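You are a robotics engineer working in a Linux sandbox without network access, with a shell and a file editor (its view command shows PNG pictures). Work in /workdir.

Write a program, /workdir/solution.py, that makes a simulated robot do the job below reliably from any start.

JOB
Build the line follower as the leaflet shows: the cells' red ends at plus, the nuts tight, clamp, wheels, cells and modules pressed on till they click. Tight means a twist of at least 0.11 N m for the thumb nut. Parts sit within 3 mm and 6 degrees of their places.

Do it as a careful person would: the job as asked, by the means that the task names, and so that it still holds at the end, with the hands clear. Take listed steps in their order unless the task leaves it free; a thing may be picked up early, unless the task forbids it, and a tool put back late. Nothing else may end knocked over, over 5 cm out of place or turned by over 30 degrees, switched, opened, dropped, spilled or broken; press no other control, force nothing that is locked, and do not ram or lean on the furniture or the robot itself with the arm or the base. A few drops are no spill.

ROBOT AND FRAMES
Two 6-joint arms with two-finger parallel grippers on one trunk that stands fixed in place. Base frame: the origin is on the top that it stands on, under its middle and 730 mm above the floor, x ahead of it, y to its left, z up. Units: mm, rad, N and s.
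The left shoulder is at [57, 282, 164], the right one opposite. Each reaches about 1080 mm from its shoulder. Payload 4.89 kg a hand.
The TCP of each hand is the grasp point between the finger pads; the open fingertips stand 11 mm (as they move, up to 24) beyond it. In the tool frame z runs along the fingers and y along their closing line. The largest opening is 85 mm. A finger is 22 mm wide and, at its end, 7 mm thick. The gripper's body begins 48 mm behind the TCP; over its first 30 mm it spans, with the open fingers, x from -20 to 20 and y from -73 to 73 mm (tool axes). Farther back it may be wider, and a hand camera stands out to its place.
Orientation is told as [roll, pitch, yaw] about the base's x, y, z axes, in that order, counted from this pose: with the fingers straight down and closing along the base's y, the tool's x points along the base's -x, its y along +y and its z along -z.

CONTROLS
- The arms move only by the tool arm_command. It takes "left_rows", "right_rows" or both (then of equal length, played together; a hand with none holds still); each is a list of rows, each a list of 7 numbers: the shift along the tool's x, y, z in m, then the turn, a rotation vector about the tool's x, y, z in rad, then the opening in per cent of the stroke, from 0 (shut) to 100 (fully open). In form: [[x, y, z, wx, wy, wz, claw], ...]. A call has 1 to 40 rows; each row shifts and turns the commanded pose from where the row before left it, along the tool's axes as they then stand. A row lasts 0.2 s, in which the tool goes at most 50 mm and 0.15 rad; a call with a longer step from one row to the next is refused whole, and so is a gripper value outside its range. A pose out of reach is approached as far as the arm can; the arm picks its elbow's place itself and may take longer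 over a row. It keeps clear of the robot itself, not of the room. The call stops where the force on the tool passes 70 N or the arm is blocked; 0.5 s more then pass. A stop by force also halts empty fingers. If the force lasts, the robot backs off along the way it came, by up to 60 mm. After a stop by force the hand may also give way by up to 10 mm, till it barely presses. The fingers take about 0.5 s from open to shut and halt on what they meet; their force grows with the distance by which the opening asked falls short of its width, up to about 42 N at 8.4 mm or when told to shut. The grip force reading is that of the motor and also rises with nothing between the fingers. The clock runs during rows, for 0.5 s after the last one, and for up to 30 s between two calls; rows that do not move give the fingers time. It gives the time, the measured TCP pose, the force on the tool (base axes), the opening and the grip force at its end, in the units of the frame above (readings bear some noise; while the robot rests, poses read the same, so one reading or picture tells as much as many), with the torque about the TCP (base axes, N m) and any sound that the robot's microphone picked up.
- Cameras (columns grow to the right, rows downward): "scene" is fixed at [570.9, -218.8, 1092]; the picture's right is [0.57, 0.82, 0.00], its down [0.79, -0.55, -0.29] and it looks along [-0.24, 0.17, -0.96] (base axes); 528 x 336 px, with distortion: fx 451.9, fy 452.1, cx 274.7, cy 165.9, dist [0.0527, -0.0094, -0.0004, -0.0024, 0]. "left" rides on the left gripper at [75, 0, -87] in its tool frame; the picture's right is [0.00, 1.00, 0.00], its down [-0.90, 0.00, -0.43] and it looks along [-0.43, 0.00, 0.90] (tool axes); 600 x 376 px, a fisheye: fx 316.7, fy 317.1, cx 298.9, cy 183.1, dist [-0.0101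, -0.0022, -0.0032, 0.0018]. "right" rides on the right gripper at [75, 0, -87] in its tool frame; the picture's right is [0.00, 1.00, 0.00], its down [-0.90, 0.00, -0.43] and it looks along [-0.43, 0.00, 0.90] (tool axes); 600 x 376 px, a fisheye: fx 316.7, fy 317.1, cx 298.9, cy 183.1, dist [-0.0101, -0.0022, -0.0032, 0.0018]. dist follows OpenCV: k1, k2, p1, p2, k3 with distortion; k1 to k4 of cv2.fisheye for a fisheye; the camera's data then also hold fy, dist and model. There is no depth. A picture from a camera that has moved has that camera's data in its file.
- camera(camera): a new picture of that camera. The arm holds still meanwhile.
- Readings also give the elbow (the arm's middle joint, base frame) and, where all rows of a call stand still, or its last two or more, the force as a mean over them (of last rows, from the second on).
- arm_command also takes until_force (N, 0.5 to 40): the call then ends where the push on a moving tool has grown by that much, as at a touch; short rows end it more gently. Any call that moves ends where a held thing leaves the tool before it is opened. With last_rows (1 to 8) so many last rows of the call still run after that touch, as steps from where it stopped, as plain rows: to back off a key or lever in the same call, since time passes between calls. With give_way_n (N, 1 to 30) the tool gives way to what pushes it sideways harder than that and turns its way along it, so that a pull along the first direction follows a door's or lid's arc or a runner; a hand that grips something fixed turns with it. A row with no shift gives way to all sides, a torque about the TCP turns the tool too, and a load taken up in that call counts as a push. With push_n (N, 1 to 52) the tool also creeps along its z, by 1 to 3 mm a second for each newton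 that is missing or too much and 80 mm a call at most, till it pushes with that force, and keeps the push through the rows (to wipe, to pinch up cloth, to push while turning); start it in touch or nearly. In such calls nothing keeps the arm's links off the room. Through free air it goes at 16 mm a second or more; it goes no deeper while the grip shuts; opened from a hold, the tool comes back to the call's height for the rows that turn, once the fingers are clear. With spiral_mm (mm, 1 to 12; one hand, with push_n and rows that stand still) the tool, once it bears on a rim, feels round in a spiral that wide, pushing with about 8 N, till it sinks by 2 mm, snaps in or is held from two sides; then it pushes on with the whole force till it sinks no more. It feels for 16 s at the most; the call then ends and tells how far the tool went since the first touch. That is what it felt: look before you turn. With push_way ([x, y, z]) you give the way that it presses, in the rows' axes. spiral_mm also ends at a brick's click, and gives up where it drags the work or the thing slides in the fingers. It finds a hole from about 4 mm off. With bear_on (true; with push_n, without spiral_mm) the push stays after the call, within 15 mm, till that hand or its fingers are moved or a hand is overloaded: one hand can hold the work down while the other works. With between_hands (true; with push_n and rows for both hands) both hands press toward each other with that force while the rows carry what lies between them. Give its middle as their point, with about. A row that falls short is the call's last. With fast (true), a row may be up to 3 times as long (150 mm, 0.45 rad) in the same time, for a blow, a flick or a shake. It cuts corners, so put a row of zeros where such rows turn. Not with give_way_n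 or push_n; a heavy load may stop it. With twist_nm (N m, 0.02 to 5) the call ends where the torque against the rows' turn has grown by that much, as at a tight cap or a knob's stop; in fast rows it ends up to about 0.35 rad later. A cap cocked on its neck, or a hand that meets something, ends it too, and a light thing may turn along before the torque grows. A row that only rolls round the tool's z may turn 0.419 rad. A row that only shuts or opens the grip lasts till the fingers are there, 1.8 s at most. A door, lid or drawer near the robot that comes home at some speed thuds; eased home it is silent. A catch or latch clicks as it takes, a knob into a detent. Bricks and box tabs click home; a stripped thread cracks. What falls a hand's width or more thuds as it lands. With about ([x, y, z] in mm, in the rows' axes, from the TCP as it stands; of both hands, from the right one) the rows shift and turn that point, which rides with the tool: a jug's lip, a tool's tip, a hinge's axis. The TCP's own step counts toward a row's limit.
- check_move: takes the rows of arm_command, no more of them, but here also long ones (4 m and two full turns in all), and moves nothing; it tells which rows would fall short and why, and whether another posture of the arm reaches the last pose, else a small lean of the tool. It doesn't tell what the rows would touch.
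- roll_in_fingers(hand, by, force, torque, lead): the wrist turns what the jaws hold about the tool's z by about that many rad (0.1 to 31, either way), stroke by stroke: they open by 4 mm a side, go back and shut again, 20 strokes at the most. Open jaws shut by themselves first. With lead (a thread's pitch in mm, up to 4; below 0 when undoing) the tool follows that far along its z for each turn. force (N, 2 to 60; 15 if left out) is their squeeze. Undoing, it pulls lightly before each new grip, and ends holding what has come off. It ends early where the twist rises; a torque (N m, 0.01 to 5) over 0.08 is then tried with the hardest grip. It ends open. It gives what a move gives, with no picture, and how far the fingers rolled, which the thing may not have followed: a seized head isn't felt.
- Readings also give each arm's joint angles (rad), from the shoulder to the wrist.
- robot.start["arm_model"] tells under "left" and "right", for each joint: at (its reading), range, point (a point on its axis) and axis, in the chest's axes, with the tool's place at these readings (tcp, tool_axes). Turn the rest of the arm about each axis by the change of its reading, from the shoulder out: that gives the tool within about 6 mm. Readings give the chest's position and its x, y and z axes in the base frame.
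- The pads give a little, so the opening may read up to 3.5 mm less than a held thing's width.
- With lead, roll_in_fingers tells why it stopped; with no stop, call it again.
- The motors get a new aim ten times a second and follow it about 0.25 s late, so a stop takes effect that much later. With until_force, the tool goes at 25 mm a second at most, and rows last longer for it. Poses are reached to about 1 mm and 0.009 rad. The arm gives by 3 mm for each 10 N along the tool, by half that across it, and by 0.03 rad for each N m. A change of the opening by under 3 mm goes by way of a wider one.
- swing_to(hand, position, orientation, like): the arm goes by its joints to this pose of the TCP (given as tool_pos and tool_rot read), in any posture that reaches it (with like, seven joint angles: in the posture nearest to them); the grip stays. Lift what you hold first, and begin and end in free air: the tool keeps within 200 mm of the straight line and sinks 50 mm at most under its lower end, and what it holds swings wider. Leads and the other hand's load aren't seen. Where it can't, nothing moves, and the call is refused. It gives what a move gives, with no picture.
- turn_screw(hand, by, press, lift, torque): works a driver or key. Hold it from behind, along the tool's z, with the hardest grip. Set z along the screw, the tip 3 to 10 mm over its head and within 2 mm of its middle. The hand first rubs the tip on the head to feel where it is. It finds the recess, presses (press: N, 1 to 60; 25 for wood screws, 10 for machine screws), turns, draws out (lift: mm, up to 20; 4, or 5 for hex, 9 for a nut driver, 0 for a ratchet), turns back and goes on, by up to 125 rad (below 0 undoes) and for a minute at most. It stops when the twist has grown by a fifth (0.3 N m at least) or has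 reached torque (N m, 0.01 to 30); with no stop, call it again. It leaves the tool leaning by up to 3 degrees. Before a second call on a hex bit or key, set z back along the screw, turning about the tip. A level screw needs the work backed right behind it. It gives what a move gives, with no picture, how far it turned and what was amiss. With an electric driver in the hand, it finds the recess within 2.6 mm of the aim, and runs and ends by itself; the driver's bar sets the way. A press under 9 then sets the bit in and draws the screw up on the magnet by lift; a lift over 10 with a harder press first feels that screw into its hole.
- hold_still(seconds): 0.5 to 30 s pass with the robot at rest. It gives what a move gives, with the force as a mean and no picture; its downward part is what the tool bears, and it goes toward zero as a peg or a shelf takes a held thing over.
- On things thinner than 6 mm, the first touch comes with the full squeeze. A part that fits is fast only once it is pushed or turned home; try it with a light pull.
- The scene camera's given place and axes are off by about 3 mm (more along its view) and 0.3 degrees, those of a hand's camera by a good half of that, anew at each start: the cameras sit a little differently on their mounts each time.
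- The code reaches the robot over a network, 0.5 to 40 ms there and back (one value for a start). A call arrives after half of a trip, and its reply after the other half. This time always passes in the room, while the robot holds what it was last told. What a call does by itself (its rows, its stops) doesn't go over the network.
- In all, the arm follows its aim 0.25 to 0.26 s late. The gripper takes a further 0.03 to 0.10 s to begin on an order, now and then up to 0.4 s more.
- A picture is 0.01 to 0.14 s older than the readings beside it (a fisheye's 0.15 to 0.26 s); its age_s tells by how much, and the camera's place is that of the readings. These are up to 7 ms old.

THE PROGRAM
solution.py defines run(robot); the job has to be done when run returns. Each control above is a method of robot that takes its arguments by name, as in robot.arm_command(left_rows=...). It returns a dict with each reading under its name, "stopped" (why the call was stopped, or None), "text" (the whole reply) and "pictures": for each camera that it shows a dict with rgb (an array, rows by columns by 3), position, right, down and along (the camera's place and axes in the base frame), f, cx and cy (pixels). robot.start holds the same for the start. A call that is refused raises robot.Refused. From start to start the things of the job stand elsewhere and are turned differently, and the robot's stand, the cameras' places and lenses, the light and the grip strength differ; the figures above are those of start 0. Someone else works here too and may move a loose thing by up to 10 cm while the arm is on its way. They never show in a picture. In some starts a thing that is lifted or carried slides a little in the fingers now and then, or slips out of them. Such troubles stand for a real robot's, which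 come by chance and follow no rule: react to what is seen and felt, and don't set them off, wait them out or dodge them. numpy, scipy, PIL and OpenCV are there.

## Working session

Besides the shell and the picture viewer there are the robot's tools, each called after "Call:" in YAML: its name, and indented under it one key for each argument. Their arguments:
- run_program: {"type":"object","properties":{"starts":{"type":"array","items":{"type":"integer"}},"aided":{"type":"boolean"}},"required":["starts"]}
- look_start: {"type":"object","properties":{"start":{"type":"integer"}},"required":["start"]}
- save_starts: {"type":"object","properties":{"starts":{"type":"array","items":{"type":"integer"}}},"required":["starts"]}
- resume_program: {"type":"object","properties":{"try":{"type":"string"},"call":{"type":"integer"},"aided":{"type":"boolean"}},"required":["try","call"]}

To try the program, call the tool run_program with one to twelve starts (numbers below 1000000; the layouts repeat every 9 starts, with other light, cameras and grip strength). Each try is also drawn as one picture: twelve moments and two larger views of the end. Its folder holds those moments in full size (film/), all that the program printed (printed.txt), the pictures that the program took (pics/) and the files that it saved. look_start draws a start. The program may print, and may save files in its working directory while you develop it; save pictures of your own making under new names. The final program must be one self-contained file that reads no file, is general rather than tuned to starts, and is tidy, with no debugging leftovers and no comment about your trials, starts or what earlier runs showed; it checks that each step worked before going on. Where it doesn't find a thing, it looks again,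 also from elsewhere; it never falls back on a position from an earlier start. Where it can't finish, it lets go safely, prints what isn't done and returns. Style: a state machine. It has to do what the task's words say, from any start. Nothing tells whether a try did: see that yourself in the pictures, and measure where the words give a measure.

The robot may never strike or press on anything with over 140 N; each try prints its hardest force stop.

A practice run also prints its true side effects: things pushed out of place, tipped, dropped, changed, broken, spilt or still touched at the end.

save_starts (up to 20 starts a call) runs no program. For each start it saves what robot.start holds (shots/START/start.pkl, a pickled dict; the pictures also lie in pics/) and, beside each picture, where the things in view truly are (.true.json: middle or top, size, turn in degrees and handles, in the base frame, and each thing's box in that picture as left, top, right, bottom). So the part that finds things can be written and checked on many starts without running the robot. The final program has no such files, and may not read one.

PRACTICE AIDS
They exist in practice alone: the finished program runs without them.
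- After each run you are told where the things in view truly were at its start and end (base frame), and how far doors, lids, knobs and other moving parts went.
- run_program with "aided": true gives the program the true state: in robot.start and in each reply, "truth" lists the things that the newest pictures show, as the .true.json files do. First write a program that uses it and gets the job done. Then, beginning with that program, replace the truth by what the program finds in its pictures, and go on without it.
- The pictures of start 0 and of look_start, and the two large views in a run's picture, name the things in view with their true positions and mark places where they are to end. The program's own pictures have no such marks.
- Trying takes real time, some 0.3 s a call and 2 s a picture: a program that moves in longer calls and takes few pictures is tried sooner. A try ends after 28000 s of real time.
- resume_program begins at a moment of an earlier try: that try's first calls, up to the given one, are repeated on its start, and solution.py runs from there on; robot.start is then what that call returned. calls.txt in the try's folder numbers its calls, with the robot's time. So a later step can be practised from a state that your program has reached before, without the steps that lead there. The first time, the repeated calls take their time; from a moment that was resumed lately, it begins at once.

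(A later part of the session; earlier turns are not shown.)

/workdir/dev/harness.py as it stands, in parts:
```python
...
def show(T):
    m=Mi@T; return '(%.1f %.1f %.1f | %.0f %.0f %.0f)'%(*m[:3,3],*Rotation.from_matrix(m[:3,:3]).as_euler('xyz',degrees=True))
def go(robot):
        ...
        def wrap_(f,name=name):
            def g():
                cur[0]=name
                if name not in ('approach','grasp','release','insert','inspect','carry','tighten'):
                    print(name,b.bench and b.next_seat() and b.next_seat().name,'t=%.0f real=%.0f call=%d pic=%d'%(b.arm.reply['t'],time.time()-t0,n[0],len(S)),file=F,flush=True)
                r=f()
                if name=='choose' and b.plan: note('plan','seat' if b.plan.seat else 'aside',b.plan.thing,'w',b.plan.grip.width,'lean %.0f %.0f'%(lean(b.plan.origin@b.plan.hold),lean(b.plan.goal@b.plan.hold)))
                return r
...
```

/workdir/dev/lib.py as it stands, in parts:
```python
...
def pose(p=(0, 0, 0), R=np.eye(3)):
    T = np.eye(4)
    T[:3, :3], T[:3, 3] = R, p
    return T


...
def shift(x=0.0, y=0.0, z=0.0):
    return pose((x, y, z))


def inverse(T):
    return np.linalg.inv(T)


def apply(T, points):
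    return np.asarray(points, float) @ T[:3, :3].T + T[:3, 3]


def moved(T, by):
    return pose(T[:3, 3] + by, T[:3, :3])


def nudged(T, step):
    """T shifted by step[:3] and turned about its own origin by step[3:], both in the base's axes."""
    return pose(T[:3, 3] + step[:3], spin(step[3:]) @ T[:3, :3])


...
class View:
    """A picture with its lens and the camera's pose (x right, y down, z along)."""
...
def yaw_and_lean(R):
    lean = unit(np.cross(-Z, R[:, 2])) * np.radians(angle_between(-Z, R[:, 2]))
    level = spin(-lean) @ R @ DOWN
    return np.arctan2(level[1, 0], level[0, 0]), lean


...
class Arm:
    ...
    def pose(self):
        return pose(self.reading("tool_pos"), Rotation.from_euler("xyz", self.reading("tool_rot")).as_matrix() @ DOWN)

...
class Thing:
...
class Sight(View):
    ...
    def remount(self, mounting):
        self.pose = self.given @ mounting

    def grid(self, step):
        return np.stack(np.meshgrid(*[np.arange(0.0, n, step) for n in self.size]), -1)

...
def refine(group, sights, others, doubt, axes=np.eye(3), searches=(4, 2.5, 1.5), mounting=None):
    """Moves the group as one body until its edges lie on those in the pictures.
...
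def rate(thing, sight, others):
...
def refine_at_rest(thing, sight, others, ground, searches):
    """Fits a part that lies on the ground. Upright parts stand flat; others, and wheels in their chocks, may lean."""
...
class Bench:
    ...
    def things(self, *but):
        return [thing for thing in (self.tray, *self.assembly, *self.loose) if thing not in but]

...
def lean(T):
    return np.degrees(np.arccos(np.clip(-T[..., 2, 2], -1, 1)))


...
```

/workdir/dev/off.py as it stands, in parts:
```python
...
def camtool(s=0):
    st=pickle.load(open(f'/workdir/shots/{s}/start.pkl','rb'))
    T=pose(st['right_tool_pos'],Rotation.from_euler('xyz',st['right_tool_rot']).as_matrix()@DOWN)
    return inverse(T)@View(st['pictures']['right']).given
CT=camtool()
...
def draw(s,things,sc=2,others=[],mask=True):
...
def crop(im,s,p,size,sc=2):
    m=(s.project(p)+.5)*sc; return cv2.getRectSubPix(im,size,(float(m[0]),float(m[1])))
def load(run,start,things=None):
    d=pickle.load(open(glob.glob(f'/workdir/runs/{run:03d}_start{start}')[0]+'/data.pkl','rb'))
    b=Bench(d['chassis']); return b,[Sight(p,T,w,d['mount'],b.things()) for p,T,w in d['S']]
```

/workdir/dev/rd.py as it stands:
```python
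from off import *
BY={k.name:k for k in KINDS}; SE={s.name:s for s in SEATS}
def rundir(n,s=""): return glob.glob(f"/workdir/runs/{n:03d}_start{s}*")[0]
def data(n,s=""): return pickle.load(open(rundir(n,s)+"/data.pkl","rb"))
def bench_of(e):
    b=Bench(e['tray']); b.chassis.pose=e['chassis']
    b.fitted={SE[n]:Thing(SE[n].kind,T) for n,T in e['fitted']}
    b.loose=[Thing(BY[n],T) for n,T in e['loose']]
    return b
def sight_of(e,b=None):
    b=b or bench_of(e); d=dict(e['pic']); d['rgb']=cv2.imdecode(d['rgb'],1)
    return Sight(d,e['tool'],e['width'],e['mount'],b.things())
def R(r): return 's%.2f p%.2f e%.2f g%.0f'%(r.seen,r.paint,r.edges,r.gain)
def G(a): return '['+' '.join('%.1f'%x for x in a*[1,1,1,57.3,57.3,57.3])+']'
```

View /workdir/runs/020_start5/film.png

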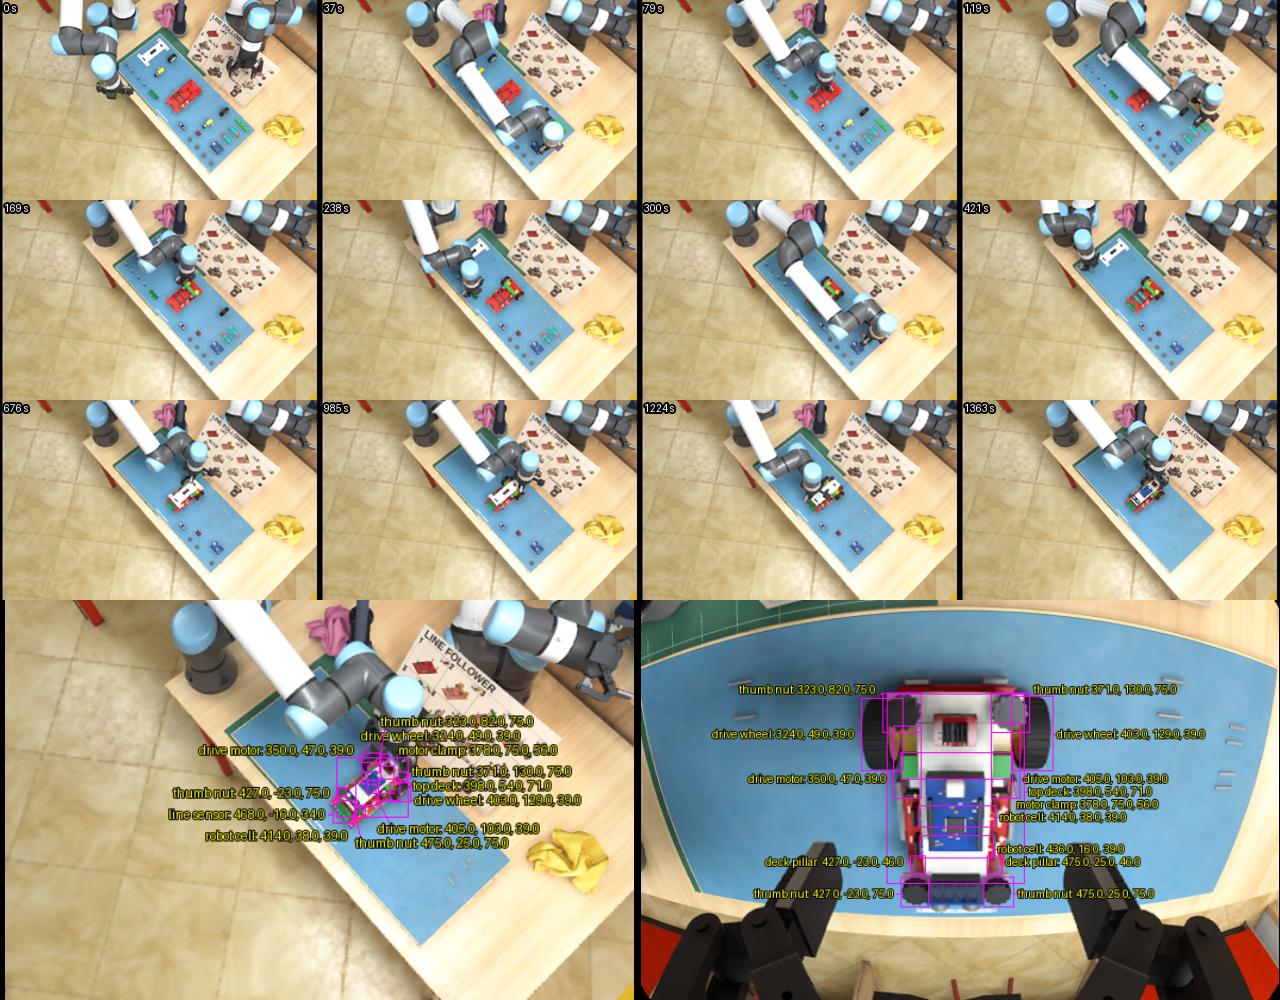

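```bash
cd /workdir; sed -n '/^choose first motor/,$p' runs/020_start4/log.txt | grep -v "^  chassis\|^  hover\|^  shut\|^  inspect" | cut -c1-150 | head -96
```

```text
choose first motor t=63 real=84 call=30 pic=14
  plan seat motor(30.2 -264.3 19.8 | -0 0 -0) w 18.8 lean 0 0
  in hand [5.7 0.2 -3.8 0.1 -2.1 -0.1] s0.85 p0.61 e0.34 g7368 s0.84 p0.52 e0.40 g6208 
   true slide [0.3 0.1 -0.1] tilt 90 90
    touch -0.1 [0.4 0.7 -0.1 -0.1 0.1 -0.3] [-0.0 0.7 1.1] 0
choose second motor t=91 real=120 call=50 pic=18
  plan seat motor(410.9 -263.4 19.8 | -180 -0 -179) w 18.8 lean 0 0
  in hand [-0.7 0.1 2.2 0.0 -5.3 -0.0] s0.87 p0.68 e0.32 g8565 s0.88 p0.64 e0.38 g8097 
   true slide [0.1 0.5 -0.5] tilt 90 91
    touch 4.7 [0.1 -0.4 4.7 0.2 -0.4 -0.1] [0.6 0.6 0.8] 0
    press 6 2.8 [0.4 -0.3 2.8 0.0 -0.2 -0.2] [3.4 2.8 -0.7] 0
    press 6 -0.2 [0.5 -0.2 -0.2 0.0 -0.2 -0.2] [1.6 1.6 0.8] 0
choose clamp t=117 real=162 call=69 pic=22
  plan seat clamp(529.0 -131.3 13.9 | -0 -0 -180) w 18 lean 0 0
  in hand [-0.1 0.6 1.8 0.1 -0.1 0.2] s0.93 p0.91 e0.22 g17411 s0.92 p0.96 e0.94 g18444 SLID
   true slide [0.1 -0.5 1.2] tilt 0 0
    touch 1.7 [-0.0 -0.6 1.7 -0.1 0.0 -0.3] [1.1 -0.6 -1.1] 1
    press 10 1.6 [0.1 -0.6 1.6 -0.1 0.0 -0.3] [-2.5 0.5 10.7] 1
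choose first wheel t=148 real=201 call=91 pic=26
  plan seat wheel(16.3 -158.4 36.8 | -0 2 0) w 55.6 lean 2 0
  in hand [1.2 0.4 -1.2 -0.0 -1.0 0.0] s0.96 p0.94 e0.60 g32944 s0.96 p0.94 e0.73 g33470 
   true slide [0.5 0.0 0.5] tilt 87 90
    touch 8.0 [-8.0 0.7 -0.4 -0.0 0.0 0.2] [-0.4 -0.6 1.0] 0
    press 10 6.8 [-6.8 0.7 -0.3 -0.1 0.4 0.1] [-9.6 -1.4 5.3] 0
    press 10 3.5 [-3.5 0.7 -0.2 -0.0 0.1 0.2] [0.1 -0.3 0.9] 0
    press 10 -1.4 [1.4 0.5 0.8 -0.1 0.3 -0.1] [-7.9 -0.3 4.1] 1
choose second wheel t=180 real=246 call=114 pic=30
  plan seat wheel(421.7 -158.7 36.9 | -180 3 -180) w 55.6 lean 3 0
  in hand [-0.8 0.5 2.2 -0.0 0.0 0.3] s0.94 p0.95 e0.49 g30322 s0.95 p0.97 e0.80 g30991 SLID
   true slide [0.2 -0.5 0.6] tilt 87 91
    touch -0.1 [-0.1 1.2 0.4 -0.5 -0.0 0.2] [2.3 0.2 0.0] 0
    press 10 -1.5 [-1.5 1.3 0.7 -0.5 -0.3 0.6] [8.3 -1.1 0.3] 1
choose line sensor t=212 real=292 call=137 pic=34
  plan seat line sensor(105.2 -370.4 15.3 | 0 -0 -0) w 24 lean 0 0
  in hand [-0.0 0.0 0.3 -0.1 0.5 0.4] s0.91 p0.51 e0.77 g6863 s0.91 p0.55 e0.74 g7680 
   true slide [-0.2 -0.0 0.1] tilt 3 3
    touch -0.4 [-0.1 -0.5 -0.4 -0.5 0.1 -0.1] [-0.4 -5.1 -0.7] 1
    press 10 -0.5 [-0.1 -0.5 -0.5 -0.6 0.1 -0.1] [-4.1 -3.1 10.7] 1
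choose cell 1 t=246 real=340 call=162 pic=39
  plan seat cell(530.4 -187.5 17.8 | -0 0 -0) w 18.4 lean 0 0
  in hand [-0.1 0.7 0.0 -0.0 -0.2 -0.0] s0.93 p0.69 e0.52 g8833 s0.93 p0.68 e0.86 g9551 SLID
   true slide [-0.0 -0.4 0.3] tilt 1 1
    touch 4.6 [-0.2 -0.4 4.6 -0.0 0.2 -0.1] [-1.4 -0.6 -0.6] 0
    press 10 1.3 [-0.1 -0.3 1.3 -0.1 0.1 -0.1] [-3.4 -0.1 4.6] 0
    press 10 -0.4 [0.2 -0.2 -0.4 -0.3 0.0 -0.2] [-5.1 -5.1 8.8] 1
choose cell 2 t=281 real=397 call=185 pic=43
  plan seat cell(529.2 -242.4 17.8 | 180 -0 -180) w 18.4 lean 0 23
     call 194 arm_command ['stopped in row 16 (right hand): the held thing left the tool; the commanded pose is now the measured one']
     move failed 194 [-77.6 -118.9 10.1 -11.2 22.8 -76.3] stopped in row 16 (right hand): the held thing left the tool; the commanded pose is now the 
!! carry: the cell slipped out
recover cell 2 t=297 real=416 call=194 pic=45
  found cell(414.7 -260.8 17.8 | 0 -0 114)
choose cell 2 t=302 real=422 call=199 pic=46
  plan seat cell(414.7 -260.8 17.8 | 0 -0 114) w 18.4 lean 0 23
  in hand [1.2 0.7 -1.2 -0.0 -0.5 -0.1] s0.93 p0.66 e0.54 g8634 s0.92 p0.68 e0.79 g8938 SLID
   true slide [0.2 -0.4 -1.3] tilt 5 20
    touch 4.3 [0.7 0.6 4.3 -0.2 -0.1 0.2] [3.3 -2.5 -0.9] 0
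    press 10 0.4 [0.9 0.6 0.4 -0.0 -0.1 0.1] [2.1 -3.5 4.0] 0
    press 10 -1.5 [1.0 0.4 -1.5 0.1 -0.2 0.1] [4.1 1.6 8.7] 1
choose pillar 1 t=340 real=485 call=221 pic=50
  plan seat pillar(29.7 -369.4 26.9 | 0 -0 5) w 13.6 lean 0 0
  in hand [0.2 0.4 -1.5 0.1 -1.1 0.0] s0.92 p0.46 e0.45 g997 s0.91 p0.48 e0.61 g1039 SLID
   true slide [-0.1 0.4 -0.0] tilt 1 1
    touch 2.3 [-0.2 -0.5 2.3 0.1 0.4 0.1] [-0.1 -0.4 -0.1] 0
    press 6 -0.6 [0.1 -0.5 -0.6 0.1 0.4 0.1] [-1.1 -1.1 5.3] 0
choose pillar 2 t=375 real=544 call=243 pic=54
  plan seat pillar(-22.6 -368.9 26.9 | 0 0 -5) w 13.6 lean 10 10
  in hand [-3.1 0.0 0.6 0.0 0.5 0.0] s0.82 p0.61 e0.12 g969 s0.82 p0.74 e0.65 g1801 SLID
   true slide [-0.5 0.2 0.2] tilt 1 0
    touch 45.6 [-0.2 0.5 45.6 0.1 0.1 0.3] [-0.1 0.2 0.4] 0
    press 6 45.6 [-0.1 0.6 45.6 0.1 -0.0 0.3] [-1.8 0.7 7.0] 0
  in hand [-2.3 -0.0 -0.6 0.1 0.4 0.0] s0.82 p0.61 e0.06 g971 s0.82 p0.75 e0.64 g1799 SLID
   true slide [0.1 -0.4 -0.5] tilt 1 1
    touch 45.6 [0.8 -0.2 45.6 -0.6 0.2 -0.2] [0.2 -0.1 -0.1] 0
    press 6 45.6 [0.9 -0.0 45.6 -0.6 0.1 -0.2] [-1.3 -0.6 4.4] 0
    press 8 spiral_mm -0.5 [2.9 -0.4 -0.5 -0.2 -1.1 -0.2] [-0.4 -0.1 0.5] 0
choose pillar 3 t=428 real=626 call=276 pic=59
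  plan seat pillar(-74.0 -369.4 26.9 | 0 0 -0) w 13.6 lean 20 20
  in hand [0.7 0.0 -0.6 0.1 -0.9 0.0] s0.89 p0.66 e0.25 g1974 s0.89 p0.66 e0.43 g1902 
   true slide [1.0 -0.2 -0.7] tilt 1 2
    touch 45.4 [-1.0 0.4 45.4 -0.0 -0.1 -0.3] [0.7 -0.3 0.2] 0
    press 6 40.9 [-0.1 0.0 40.9 -0.0 -0.1 -0.3] [-0.1 -0.0 0.0] 0
    press 6 35.3 [-0.1 -0.2 35.3 0.0 0.1 -0.3] [-0.1 0.4 -0.3] 0
    press 6 30.0 [-0.1 0.0 30.0 -0.1 -0.1 -0.3] [1.0 -0.8 -0.5] 0
    press 6 24.4 [-0.1 -0.2 24.4 -0.0 -0.1 -0.3] [-0.1 0.3 0.3] 0
  in hand [-0.7 0.1 0.0 -0.1 1.9 -0.0] s0.88 p0.59 e0.39 g1780 s0.90 p0.58 e0.35 g1823 
   true slide [0.3 -0.5 -0.7] tilt 1 1
    touch 44.2 [0.5 0.1 44.2 -0.1 -0.0 0.2] [-1.2 -1.6 -0.7] 0
    press 6 40.2 [0.8 -0.0 40.2 0.0 0.1 0.2] [-0.5 -0.6 0.4] 0
    press 6 34.8 [0.4 -0.0 34.8 0.0 0.1 0.2] [0.4 -0.6 -0.4] 0
    press 6 29.5 [0.3 0.1 29.5 -0.1 -0.1 0.2] [1.1 -1.8 0.2] 0
    press 6 24.0 [-0.1 -0.1 24.0 0.0 0.1 0.2] [-0.4 0.1 -0.2] 0
  in hand [0.2 0.0 0.0 -0.1 -0.7 -0.1] s0.89 p0.58 e0.20 g1808 s0.88 p0.57 e0.38 g1676 
   true slide [0.7 0.6 -0.8] tilt 1 1
    touch 45.1 [-0.9 0.7 45.1 -0.2 0.4 0.3] [0.3 0.1 0.7] 0
    press 6 45.1 [-0.8 0.7 45.1 -0.1 0.5 0.3] [-0.8 -0.0 6.2] 0
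```

```bash
cd /workdir; sed -n '/^choose pillar 4/,$p' runs/020_start4/log.txt | grep -v "^  inspect" | cut -c1-130 | head -32; cd dev; cat > t19.py <<'EOF'
from rd import *
d=data(20,4); TR=dict(d['TR']); ims=[]
for i,e in enumerate(d['S']):
    if e['state']=='approach' and 'pillar' in e['seat'] and len(ims)<12:
        b=bench_of(e); s=sight_of(e,b); t=min([t for t in b.loose if t.kind is PILLAR],key=lambda t:np.linalg.norm(t.place-(e['tool']@shift(z=60))[:3,3]))
        T=t.pose; refine_at_rest(t,s,b.things(t),b.ground,(6,3,1.5))
        tr=min(TR[i],key=lambda x:np.linalg.norm(x['centre']-t.place))
        print(i,e['seat'],show(T),'|',show(t.pose),apply(Mi,tr['centre']),R(rate(t,s,b.things(t))))
        ims.append(crop(draw(s,[t],4),s,t.place,(380,380),4))
        for x in d['S'][i+1:i+3]:
            s=sight_of(x); t=Thing(PILLAR,x['tool']@d['S'][i+2]['held'][1]); ims.append(crop(draw(s,[t],4),s,t.place,(380,380),4))
grid([ims[i+3*j] for i in range(3) for j in range(4)],4)
EOF
OMP_NUM_THREADS=1 python t19.py
```

```text
choose pillar 4 t=499 real=761 call=324 pic=65
  plan seat pillar(-125.8 -369.2 26.9 | -0 0 -17) w 13.6 lean 30 30
  hover pillar(-126.1 -369.3 26.9 | -0 0 -17) s1.00 p0.99 e0.88 g1405
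  shut 12.6 [-0.1 0.5 -0.8 0.1 -0.1 0.1]
  in hand [1.4 0.0 2.3 0.0 -2.1 0.0] s0.76 p0.59 e0.10 g512 s0.75 p0.78 e0.41 g1185 SLID
   true slide [-6.4 -0.0 11.5] tilt 0 4
  chassis [-0.1 -0.2 0.0 0.0 -0.0 0.2] s0.45 p0.85 e0.68 g32302
    touch 18.0 [1.0 -0.4 18.0 0.3 0.0 -0.3] [-0.1 -0.9 -0.5] 0
    press 6 15.3 [1.0 -0.0 15.3 0.2 -0.1 -0.2] [1.4 -1.7 1.6] 0
    press 6 13.4 [1.0 -0.2 13.4 0.2 0.0 -0.3] [-0.6 -3.3 1.7] 0
    press 6 13.3 [1.1 -0.2 13.3 0.2 0.0 -0.2] [0.1 -2.8 5.7] 0
  in hand [1.9 0.1 2.2 0.1 -2.9 0.0] s0.76 p0.56 e0.06 g517 s0.78 p0.77 e0.37 g1266 SLID
   true slide [-5.8 -0.6 12.4] tilt 0 2
  chassis [-0.0 0.1 0.0 0.0 0.0 -0.2] s0.46 p0.82 e0.75 g32590
    touch 13.3 [0.7 -0.2 13.3 -0.0 0.0 -0.1] [0.1 0.4 0.5] 0
    press 6 13.2 [0.7 -0.1 13.2 -0.1 0.0 -0.1] [-0.2 -1.8 5.8] 0
  in hand [0.7 0.1 2.1 0.1 -0.6 0.0] s0.76 p0.58 e0.08 g697 s0.77 p0.86 e0.50 g1423 SLID
   true slide [-6.2 -0.6 11.8] tilt 0 2
  chassis [-0.2 0.1 0.0 0.0 0.0 -0.2] s0.46 p0.83 e0.76 g32786
    touch 13.2 [0.9 0.0 13.2 -0.0 0.0 0.1] [0.6 -0.2 0.7] 0
    press 6 13.1 [0.9 0.1 13.1 -0.1 0.0 0.1] [0.8 -1.8 5.9] 0
  in hand [0.4 0.0 3.0 0.0 0.6 0.0] s0.76 p0.61 e0.10 g692 s0.76 p0.83 e0.50 g1345 SLID
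   true slide [-6.5 -0.7 12.3] tilt 0 1
  chassis [-0.0 0.1 0.0 0.0 -0.0 -0.0] s0.46 p0.84 e0.70 g32876
    touch 13.2 [0.8 -0.3 13.2 -0.1 0.3 -0.0] [0.8 0.0 0.6] 0
    press 6 13.2 [0.7 -0.2 13.2 -0.1 0.2 -0.0] [2.3 -1.1 5.3] 0
!! insert: the pillar does not go into its place
recover pillar 4 t=586 real=968 call=374 pic=71
put_back pillar 4 t=586 real=968 call=374 pic=71
  in hand [0.5 0.0 0.2 0.0 -0.7 0.0] s0.73 p0.55 e0.05 g42 s0.75 p0.60 e0.12 g256 
   true slide [-12.0 0.8 7.8] tilt 0 26
  chassis [0.0 -0.0 -0.0 -0.0 0.0 0.0] s0.00 p0.00 e0.00 g0
50 pillar 1   29.69 -369.44  26.94 |    0.0   -0.0    5.2 |   29.61 -369.38  26.94 |    0.0   -0.0    5.2 [  31.11 -370.52   27.  ] s1.00 p1.00 e0.79 g1291
54 pillar 2  -22.60 -368.91  26.94 |    0.0    0.0   -5.2 |  -22.27 -369.10  26.94 |    0.0    0.0   -5.2 [ -20.51 -369.82   27.  ] s1.00 p1.00 e0.54 g1308
59 pillar 3  -73.95 -369.36  26.94 |    0.0    0.0   -0.0 |  -73.59 -369.03  26.94 |    0.0   -0.0   -0.0 [ -72.83 -369.82   27.  ] s1.00 p0.98 e0.63 g1498
65 pillar 4 -125.80 -369.18  26.94 |   -0.0    0.0  -17.3 | -126.12 -369.34  26.94 |   -0.0    0.0  -17.3 [-125.16 -369.82   27.  ] s1.00 p0.99 e0.88 g1405
```

View /workdir/v/a.png

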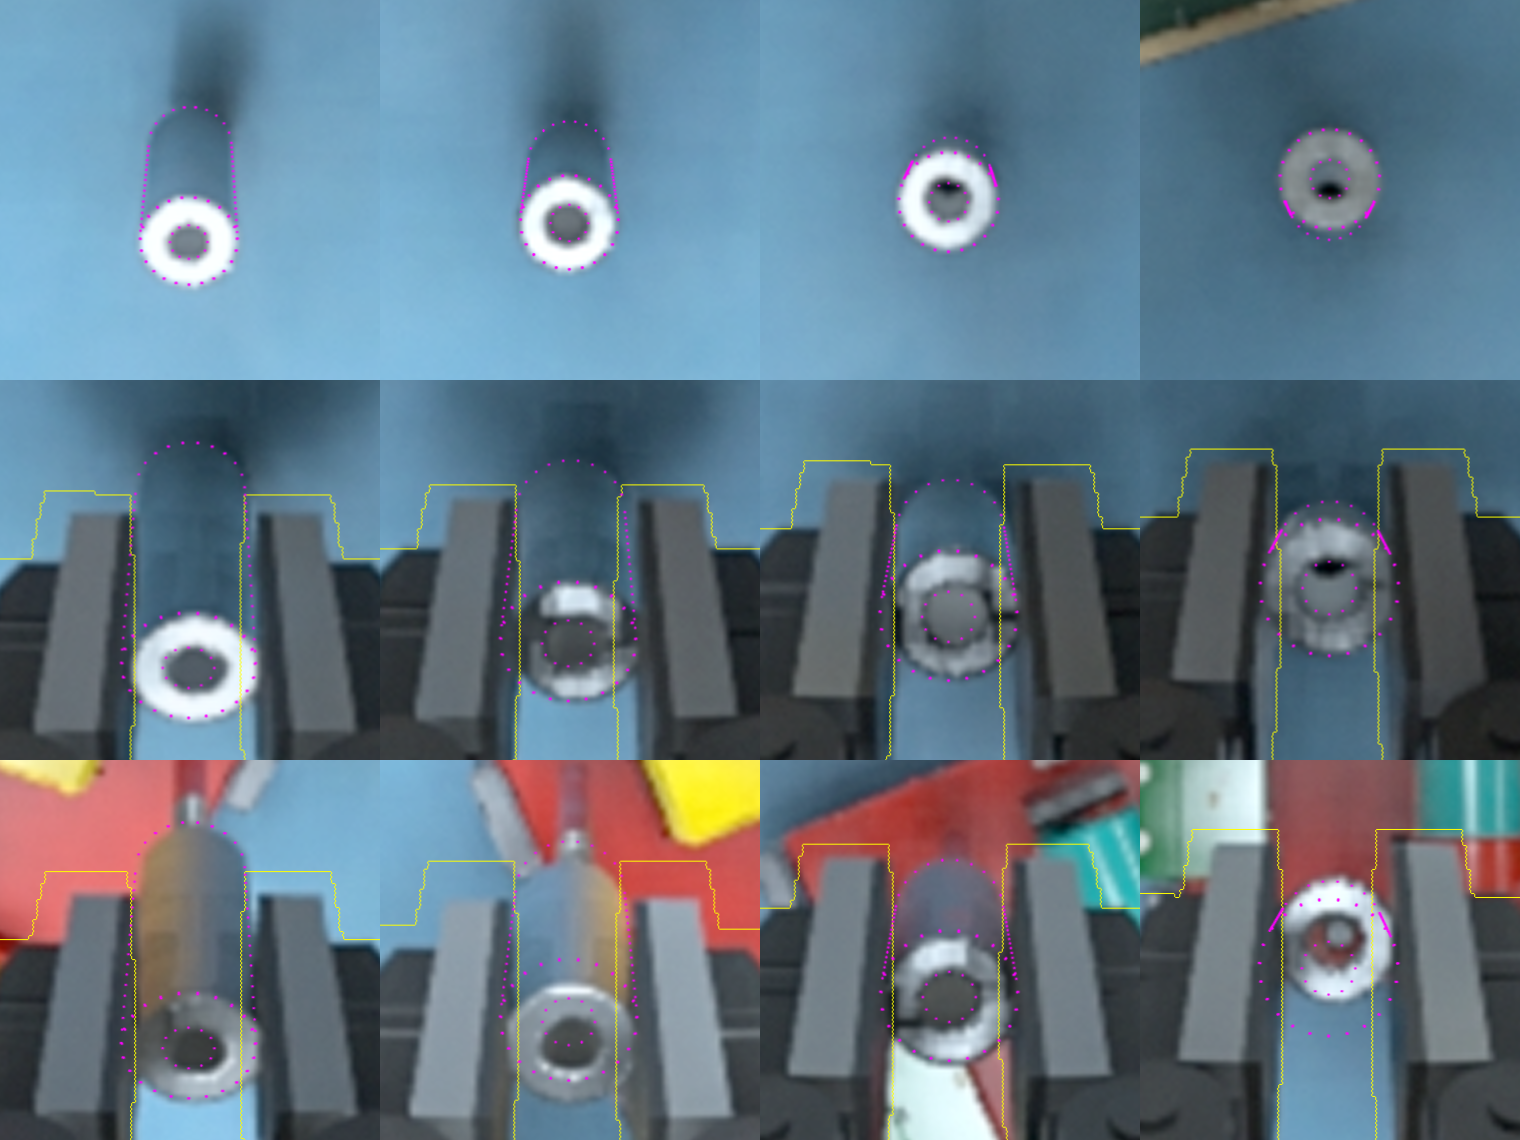

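```bash
cd /workdir/dev; cat > t20.py <<'EOF'
from rd import *
d=data(20,4); ims=[]
for i in (50,51,52,54,55,56,57,59,60,61,62,63):
    e=d['S'][i]; s=sight_of(e)
    C=inverse(e['tool'])@s.given
    print(i,e['state'],'w %.1f'%e['width'],G(gap(CT,C)),'age',e['pic'].get('age_s'),'lean %.0f'%lean(e['tool']))
    if e['width']<30:
        im=draw(s,[],4)[4*215:4*345,4*250:4*350]; cv2.putText(im,str(i),(5,25),0,.8,(255,255,255),2); ims.append(im)
grid(ims[:8],4)
EOF
OMP_NUM_THREADS=1 python t20.py
```

```text
50 approach w 85.2 [0.3 0.3 0.1 -0.2 -0.1 -0.1] age 0.179 lean 0
51 shut w 13.8 [-0.1 0.2 0.1 -0.1 -0.1 -0.1] age 0.193 lean 0
52 carry w 13.8 [-0.3 0.4 0.4 -0.2 -0.1 -0.0] age 0.187 lean 0
54 approach w 84.9 [0.2 -0.1 0.5 -0.1 -0.1 -0.1] age 0.185 lean 10
55 shut w 13.4 [0.1 0.5 0.3 -0.1 -0.1 -0.1] age 0.185 lean 10
56 carry w 13.4 [-2.2 -0.0 0.1 -0.0 -0.2 -0.1] age 0.197 lean 9
57 carry w 13.4 [-2.1 -0.4 -0.1 -0.0 -0.1 -0.1] age 0.208 lean 10
59 approach w 84.6 [-0.4 0.5 0.7 -0.1 -0.1 -0.0] age 0.177 lean 20
60 shut w 13.8 [0.0 0.2 0.5 -0.1 -0.1 -0.1] age 0.177 lean 20
61 carry w 13.8 [0.0 -0.4 0.5 -0.2 -0.1 -0.0] age 0.208 lean 20
62 carry w 13.8 [0.0 -0.2 0.4 -0.2 -0.0 -0.1] age 0.199 lean 20
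63 carry w 13.8 [0.3 -0.1 0.9 -0.2 -0.1 -0.0] age 0.187 lean 20
```

View /workdir/v/a.png

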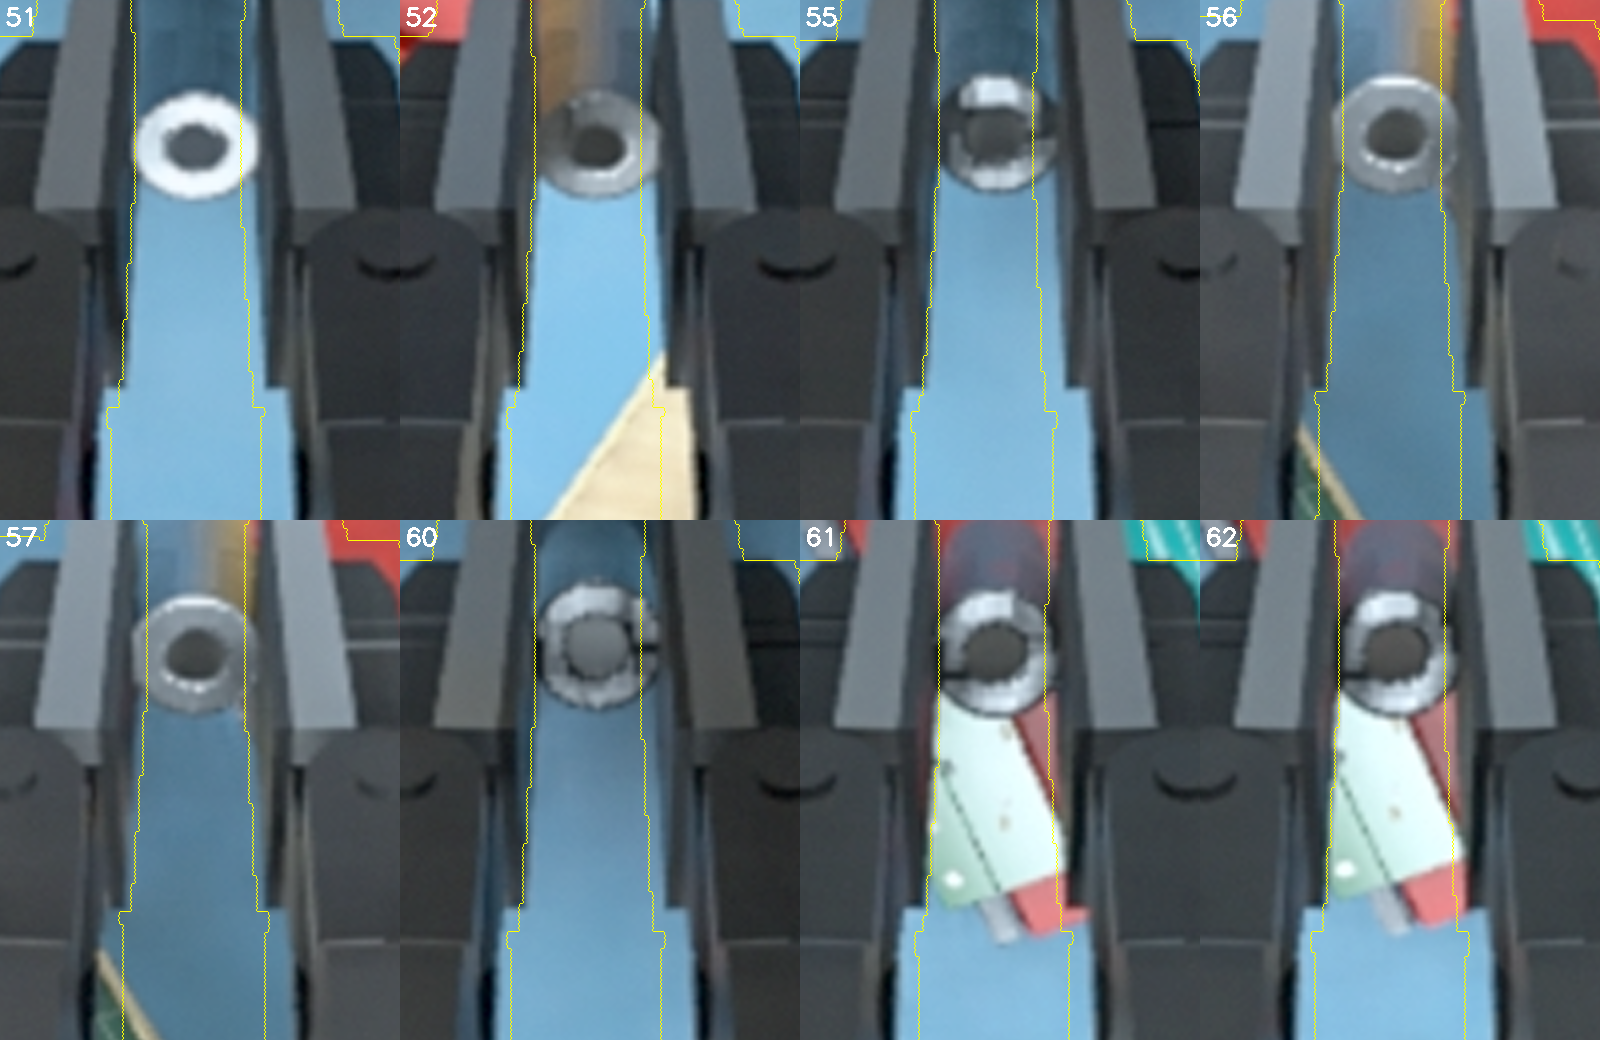

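```bash
cd /workdir/dev; cat > t21.py <<'EOF'
from rd import *
for st in (4,5):
    d=data(20,st); ch=None; out=[]
    stt=pickle.load(open(f'/workdir/shots/{st}/start.pkl','rb')); C0=camtool(st)
    for i,e in enumerate(d['S']):
        dd=dict(e['pic']); dd['rgb']=np.zeros((2,2,3)); V=View(dd)
        g=gap(C0,inverse(e['tool'])@V.given); out.append(g)
        if np.linalg.norm(g[:3])>1.25: print(st,i,e['state'],e['seat'],G(g),'base',(e['tool'][:3,:3]@g[:3]),'yaw %.0f lean %.0f'%(np.degrees(yaw_and_lean(e['tool'][:3,:3])[0]),lean(e['tool'])),e['tool'][:3,3].round())
    out=np.array(out)*[1,1,1,57.3,57.3,57.3]; print(out.mean(0),out.std(0),np.median(np.abs(out-np.median(out,0)),0)*1.48)
    print(dd['position'],dd['right'],e['tool'][:3,3])
EOF
OMP_NUM_THREADS=1 python t21.py
```

```text
4 1 calibrate first motor [-1.5 -1.0 0.0 -0.0 -0.1 0.0] base [-1.01 -1.43 -0.37] yaw -90 lean 11 [325. -38.  90.]
4 2 calibrate first motor [-1.7 -1.0 0.1 0.1 0.0 0.0] base [-0.96 -1.66  0.34] yaw -90 lean 15 [335.  29. 136.]
4 5 calibrate first motor [-0.6 1.5 0.3 0.0 -0.0 -0.1] base [-1.53  0.54 -0.36] yaw 90 lean 12 [334.  -8.  90.]
4 6 calibrate first motor [-0.7 1.4 -0.1 0.0 -0.1 -0.0] base [-1.35  0.61  0.27] yaw 90 lean 15 [334. -76. 136.]
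4 14 approach first motor [-1.5 1.4 0.3 -0.0 -0.1 -0.0] base [-2.11  0.07 -0.27] yaw 135 lean 0 [ 221. -180.   95.]
4 15 shut first motor [-1.5 1.3 0.4 0.0 -0.2 0.0] base [-1.99  0.11 -0.4 ] yaw 136 lean 0 [ 220. -179.   40.]
4 16 carry first motor [-1.7 1.2 0.2 -0.1 -0.1 0.0] base [-2.11  0.34 -0.25] yaw 135 lean 0 [298. -33.  72.]
4 17 inspect first motor [-1.7 1.6 0.1 0.1 -0.1 0.0] base [-2.32  0.04 -0.16] yaw 135 lean 0 [298. -32. 119.]
4 18 approach second motor [-1.7 1.6 -0.0 -0.0 -0.1 0.0] base [-2.34  0.06 -0.  ] yaw 135 lean 0 [490.  90.  95.]
4 19 shut second motor [-2.0 1.3 0.1 -0.0 -0.1 -0.1] base [-2.34  0.43 -0.06] yaw 135 lean 0 [488.  90.  41.]
4 20 carry second motor [-1.6 1.4 0.3 0.0 -0.0 0.0] base [-2.18  0.13 -0.3 ] yaw 135 lean 1 [342.  12.  74.]
4 21 inspect second motor [-1.5 1.3 0.2 -0.0 -0.1 -0.0] base [-1.99  0.18 -0.16] yaw 135 lean 0 [342.  11. 118.]
4 45 recover cell 2 [-0.8 -1.0 0.3 0.0 -0.1 0.0] base [-0.38 -1.25 -0.33] yaw -55 lean 1 [444.  68. 120.]
4 46 approach cell 2 [-1.9 1.5 0.4 0.1 -0.1 -0.0] base [-2.29 -0.69 -0.35] yaw 159 lean 1 [476. 109.  95.]
4 47 shut cell 2 [-2.0 1.1 0.0 0.0 -0.1 0.1] base [-2.21 -0.32 -0.03] yaw 159 lean 0 [477. 109.  39.]
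4 53 inspect pillar 1 [-0.2 1.3 0.1 -0.1 -0.1 -0.1] base [-1.1   0.66 -0.08] yaw 67 lean 0 [251.  10. 133.]
4 56 carry pillar 2 [-2.3 0.5 0.0 0.1 -0.1 -0.0] base [-1.89 -1.29 -0.38] yaw -158 lean 9 [296.  58. 128.]
4 57 carry pillar 2 [-2.2 0.1 -0.2 0.1 -0.0 -0.0] base [-2.   -0.95 -0.2 ] yaw -158 lean 10 [295.  57. 130.]
4 58 inspect pillar 2 [-2.5 0.1 0.1 0.1 -0.0 -0.0] base [-2.21 -0.99 -0.55] yaw -158 lean 11 [288.  53. 134.]
4 59 approach pillar 3 [-0.5 1.0 0.6 -0.0 -0.1 0.0] base [-0.58  0.88 -0.76] yaw 45 lean 20 [ 226. -295.  105.]
[-0.45  0.65  0.24 -0.01 -0.05 -0.01] [0.7  0.52 0.31 0.04 0.04 0.04] [0.26 0.4  0.25 0.05 0.04 0.04]
[ 160.3 -356.7  178.2] [-0.46  0.89  0.  ] [ 180.5 -346.2   64.7]
5 2 calibrate first motor [-0.6 -1.1 -0.1 0.0 0.0 -0.0] base [-1.11 -0.59  0.26] yaw -90 lean 15 [403.  98. 140.]
5 5 calibrate first motor [-1.0 0.7 -0.2 -0.0 0.0 0.0] base [-0.66  1.08  0.03] yaw 90 lean 12 [404.  61.  94.]
5 6 calibrate first motor [-1.4 0.2 0.5 -0.0 0.0 0.0] base [-0.22  1.5  -0.12] yaw 90 lean 15 [403.  -9. 140.]
5 12 survey first motor [-1.2 0.6 -0.1 -0.1 0.0 0.0] base [0.48 1.25 0.05] yaw 45 lean 0 [275. -80. 120.]
5 14 approach first motor [-2.0 -0.1 -0.2 0.1 -0.0 -0.0] base [-1.3   1.52  0.15] yaw 134 lean 0 [ 292. -107.   96.]
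5 15 shut first motor [-1.7 -0.1 0.2 0.0 -0.0 -0.0] base [-1.12  1.31 -0.25] yaw 135 lean 0 [ 291. -107.   41.]
5 16 carry first motor [-1.8 -0.2 -0.2 -0.0 0.0 0.0] base [-1.17  1.43  0.18] yaw 135 lean 0 [368.  39.  74.]
5 17 inspect first motor [-1.9 0.0 0.2 -0.0 0.0 0.0] base [-1.38  1.33 -0.23] yaw 135 lean 0 [368.  40. 120.]
5 18 approach second motor [-2.1 -0.5 -0.1 0.0 -0.0 0.0] base [-1.13  1.78  0.08] yaw 135 lean 0 [561. 161.  96.]
5 19 shut second motor [-2.1 -0.1 0.1 0.0 -0.0 -0.1] base [-1.38  1.55 -0.05] yaw 135 lean 0 [560. 161.  42.]
5 20 carry second motor [-1.5 -0.4 0.1 0.0 -0.0 -0.0] base [-0.84  1.34 -0.1 ] yaw 135 lean 0 [413.  83.  74.]
5 21 inspect second motor [-1.8 -0.2 0.0 0.0 0.0 0.0] base [-1.17  1.4   0.01] yaw 135 lean 0 [414.  84. 121.]
5 34 carry second wheel [-0.7 1.0 0.2 0.0 -0.1 0.1] base [-0.22  1.22 -0.25] yaw 44 lean 0 [419. 143.  55.]
5 46 carry cell 2 [-1.3 -1.4 0.4 -0.0 0.1 0.0] base [-1.93  0.07  0.18] yaw -135 lean 23 [442.  10.  80.]
5 47 inspect cell 2 [-1.2 -1.4 0.4 0.0 0.0 0.0] base [-1.86  0.24  0.15] yaw -135 lean 22 [459.  -4. 112.]
5 58 shut pillar 3 [-1.0 0.9 0.2 0.0 -0.1 0.1] base [-0.03  1.38 -0.2 ] yaw 50 lean 0 [ 281. -242.   55.]
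5 69 approach thumb nut 1 [-0.9 0.9 -0.3 0.0 0.0 0.0] base [0.18 1.27 0.35] yaw 40 lean 0 [706. 162.  94.]
5 76 inspect thumb nut 2 [-1.3 0.6 0.2 -0.0 -0.0 -0.0] base [-0.2   1.37 -0.15] yaw 74 lean 0 [476.  24. 161.]
5 84 inspect thumb nut 4 [-1.1 0.5 0.0 -0.1 0.0 -0.0] base [-0.06  1.26 -0.  ] yaw 69 lean 0 [427. -24. 158.]
[-0.81  0.33  0.01 -0.01 -0.01  0.02] [0.4  0.47 0.17 0.04 0.04 0.04] [0.23 0.27 0.17 0.04 0.04 0.04]
[314.  135.6 290. ] [0.71 0.71 0.  ] [368.2  82.5 202.3]
```

```bash
cd /workdir/dev; cat > t22.py <<'EOF'
from rd import *
for run,st in ((20,4),(20,5),(19,3),(19,2),(18,1)):
    d=data(run,st); A=[];B=[]
    for e in d['S']:
        A.append(np.c_[e['tool'][:3,:3],np.eye(3)]); B.append(np.array(e['pic']['position'])-e['tool'][:3,3])
    A=np.concatenate(A);B=np.concatenate(B); w=np.r_[0,0,1e-2,0,0,0]
    x=np.linalg.lstsq(np.vstack([A,np.diag(w)]),np.r_[B,w*[0,0,-87,0,0,0]],rcond=None)[0]; r=(A@x-B).reshape(-1,3)
    print(st,'c',x[:3],'d',x[3:],'res',r.std(0))
    if run!=20: continue
    for mode in 'given','minus','tool','mean':
        S=[]
        for e in d['S'][1:7]:
            s=sight_of(e); C=pose(x[:3],camtool(st)[:3,:3])
            a=moved(s.given,-x[3:]); b=e['tool']@C
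            s.given={'given':s.given,'minus':a,'tool':b,'mean':nudged(a,gap(a,b)/2)}[mode]; s.remount(np.eye(4)); S.append(s)
        ch=Thing(CHASSIS,d['S'][8]['tray']); tray=Thing(TRAY,ch.pose)
        m=refine([ch],S,[tray],(10,10,10,.002,.002,5),searches=(6,4,2.5,1.5),mounting=np.eye(4))
        offs=[]
        for s in S:
            c=Thing(CHASSIS,ch.pose); refine([c],[s],[tray],SEATED,searches=(2.5,1.5)); offs.append(gap(ch.pose,c.pose)[[0,1,5]]*[1,1,57.3])
        print('   ',mode,show(ch.pose),G(gap(np.eye(4),m)),np.std(offs,0))
EOF
OMP_NUM_THREADS=1 python t22.py
```

```text
4 c [ 75.12  -0.04 -87.62] d [-1.11 -0.46  0.08] res [0.16 0.17 0.16]
    given  218.82 -252.66  28.45 |    0.0    0.0    0.1 [0.3 -1.1 -2.8 -0.2 -0.0 -0.1] [0.08 0.1  0.02]
    minus  219.93 -253.12  28.39 |    0.0    0.0    0.1 [0.3 -1.1 -2.9 -0.2 -0.0 -0.1] [0.07 0.11 0.02]
    tool  220.00 -253.29  28.47 |    0.0    0.0   -0.2 [0.5 -1.5 -2.7 -0.3 -0.1 0.2] [0.1  0.19 0.04]
    mean  219.96 -253.20  28.44 |    0.0    0.0   -0.1 [0.4 -1.3 -2.8 -0.2 -0.1 0.0] [0.09 0.13 0.02]
5 c [ 75.05   0.   -87.51] d [-0.81  0.47  0.08] res [0.17 0.19 0.16]
    given  319.71 -252.43  28.34 |    0.0   -0.0   -0.0 [2.4 0.3 2.2 -0.1 0.1 -0.0] [0.08 0.07 0.03]
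    minus  319.96 -253.33  28.26 |    0.0   -0.0   -0.0 [2.4 0.3 2.2 -0.1 0.1 -0.0] [0.09 0.07 0.03]
    tool  320.08 -253.18  28.50 |    0.0   -0.0   -0.1 [2.8 -0.2 2.1 -0.2 0.0 0.0] [0.03 0.05 0.05]
    mean  320.02 -253.25  28.39 |    0.0   -0.0   -0.1 [2.6 0.0 2.2 -0.2 0.1 -0.0] [0.05 0.04 0.03]
3 c [ 75.06   0.03 -87.15] d [-0.93 -0.67  0.48] res [0.18 0.15 0.16]
2 c [ 75.09  -0.06 -86.94] d [ 0.11 -0.94  0.66] res [0.14 0.15 0.18]
1 c [ 75.11   0.04 -87.15] d [1.03 0.27 0.49] res [0.16 0.16 0.12]
```

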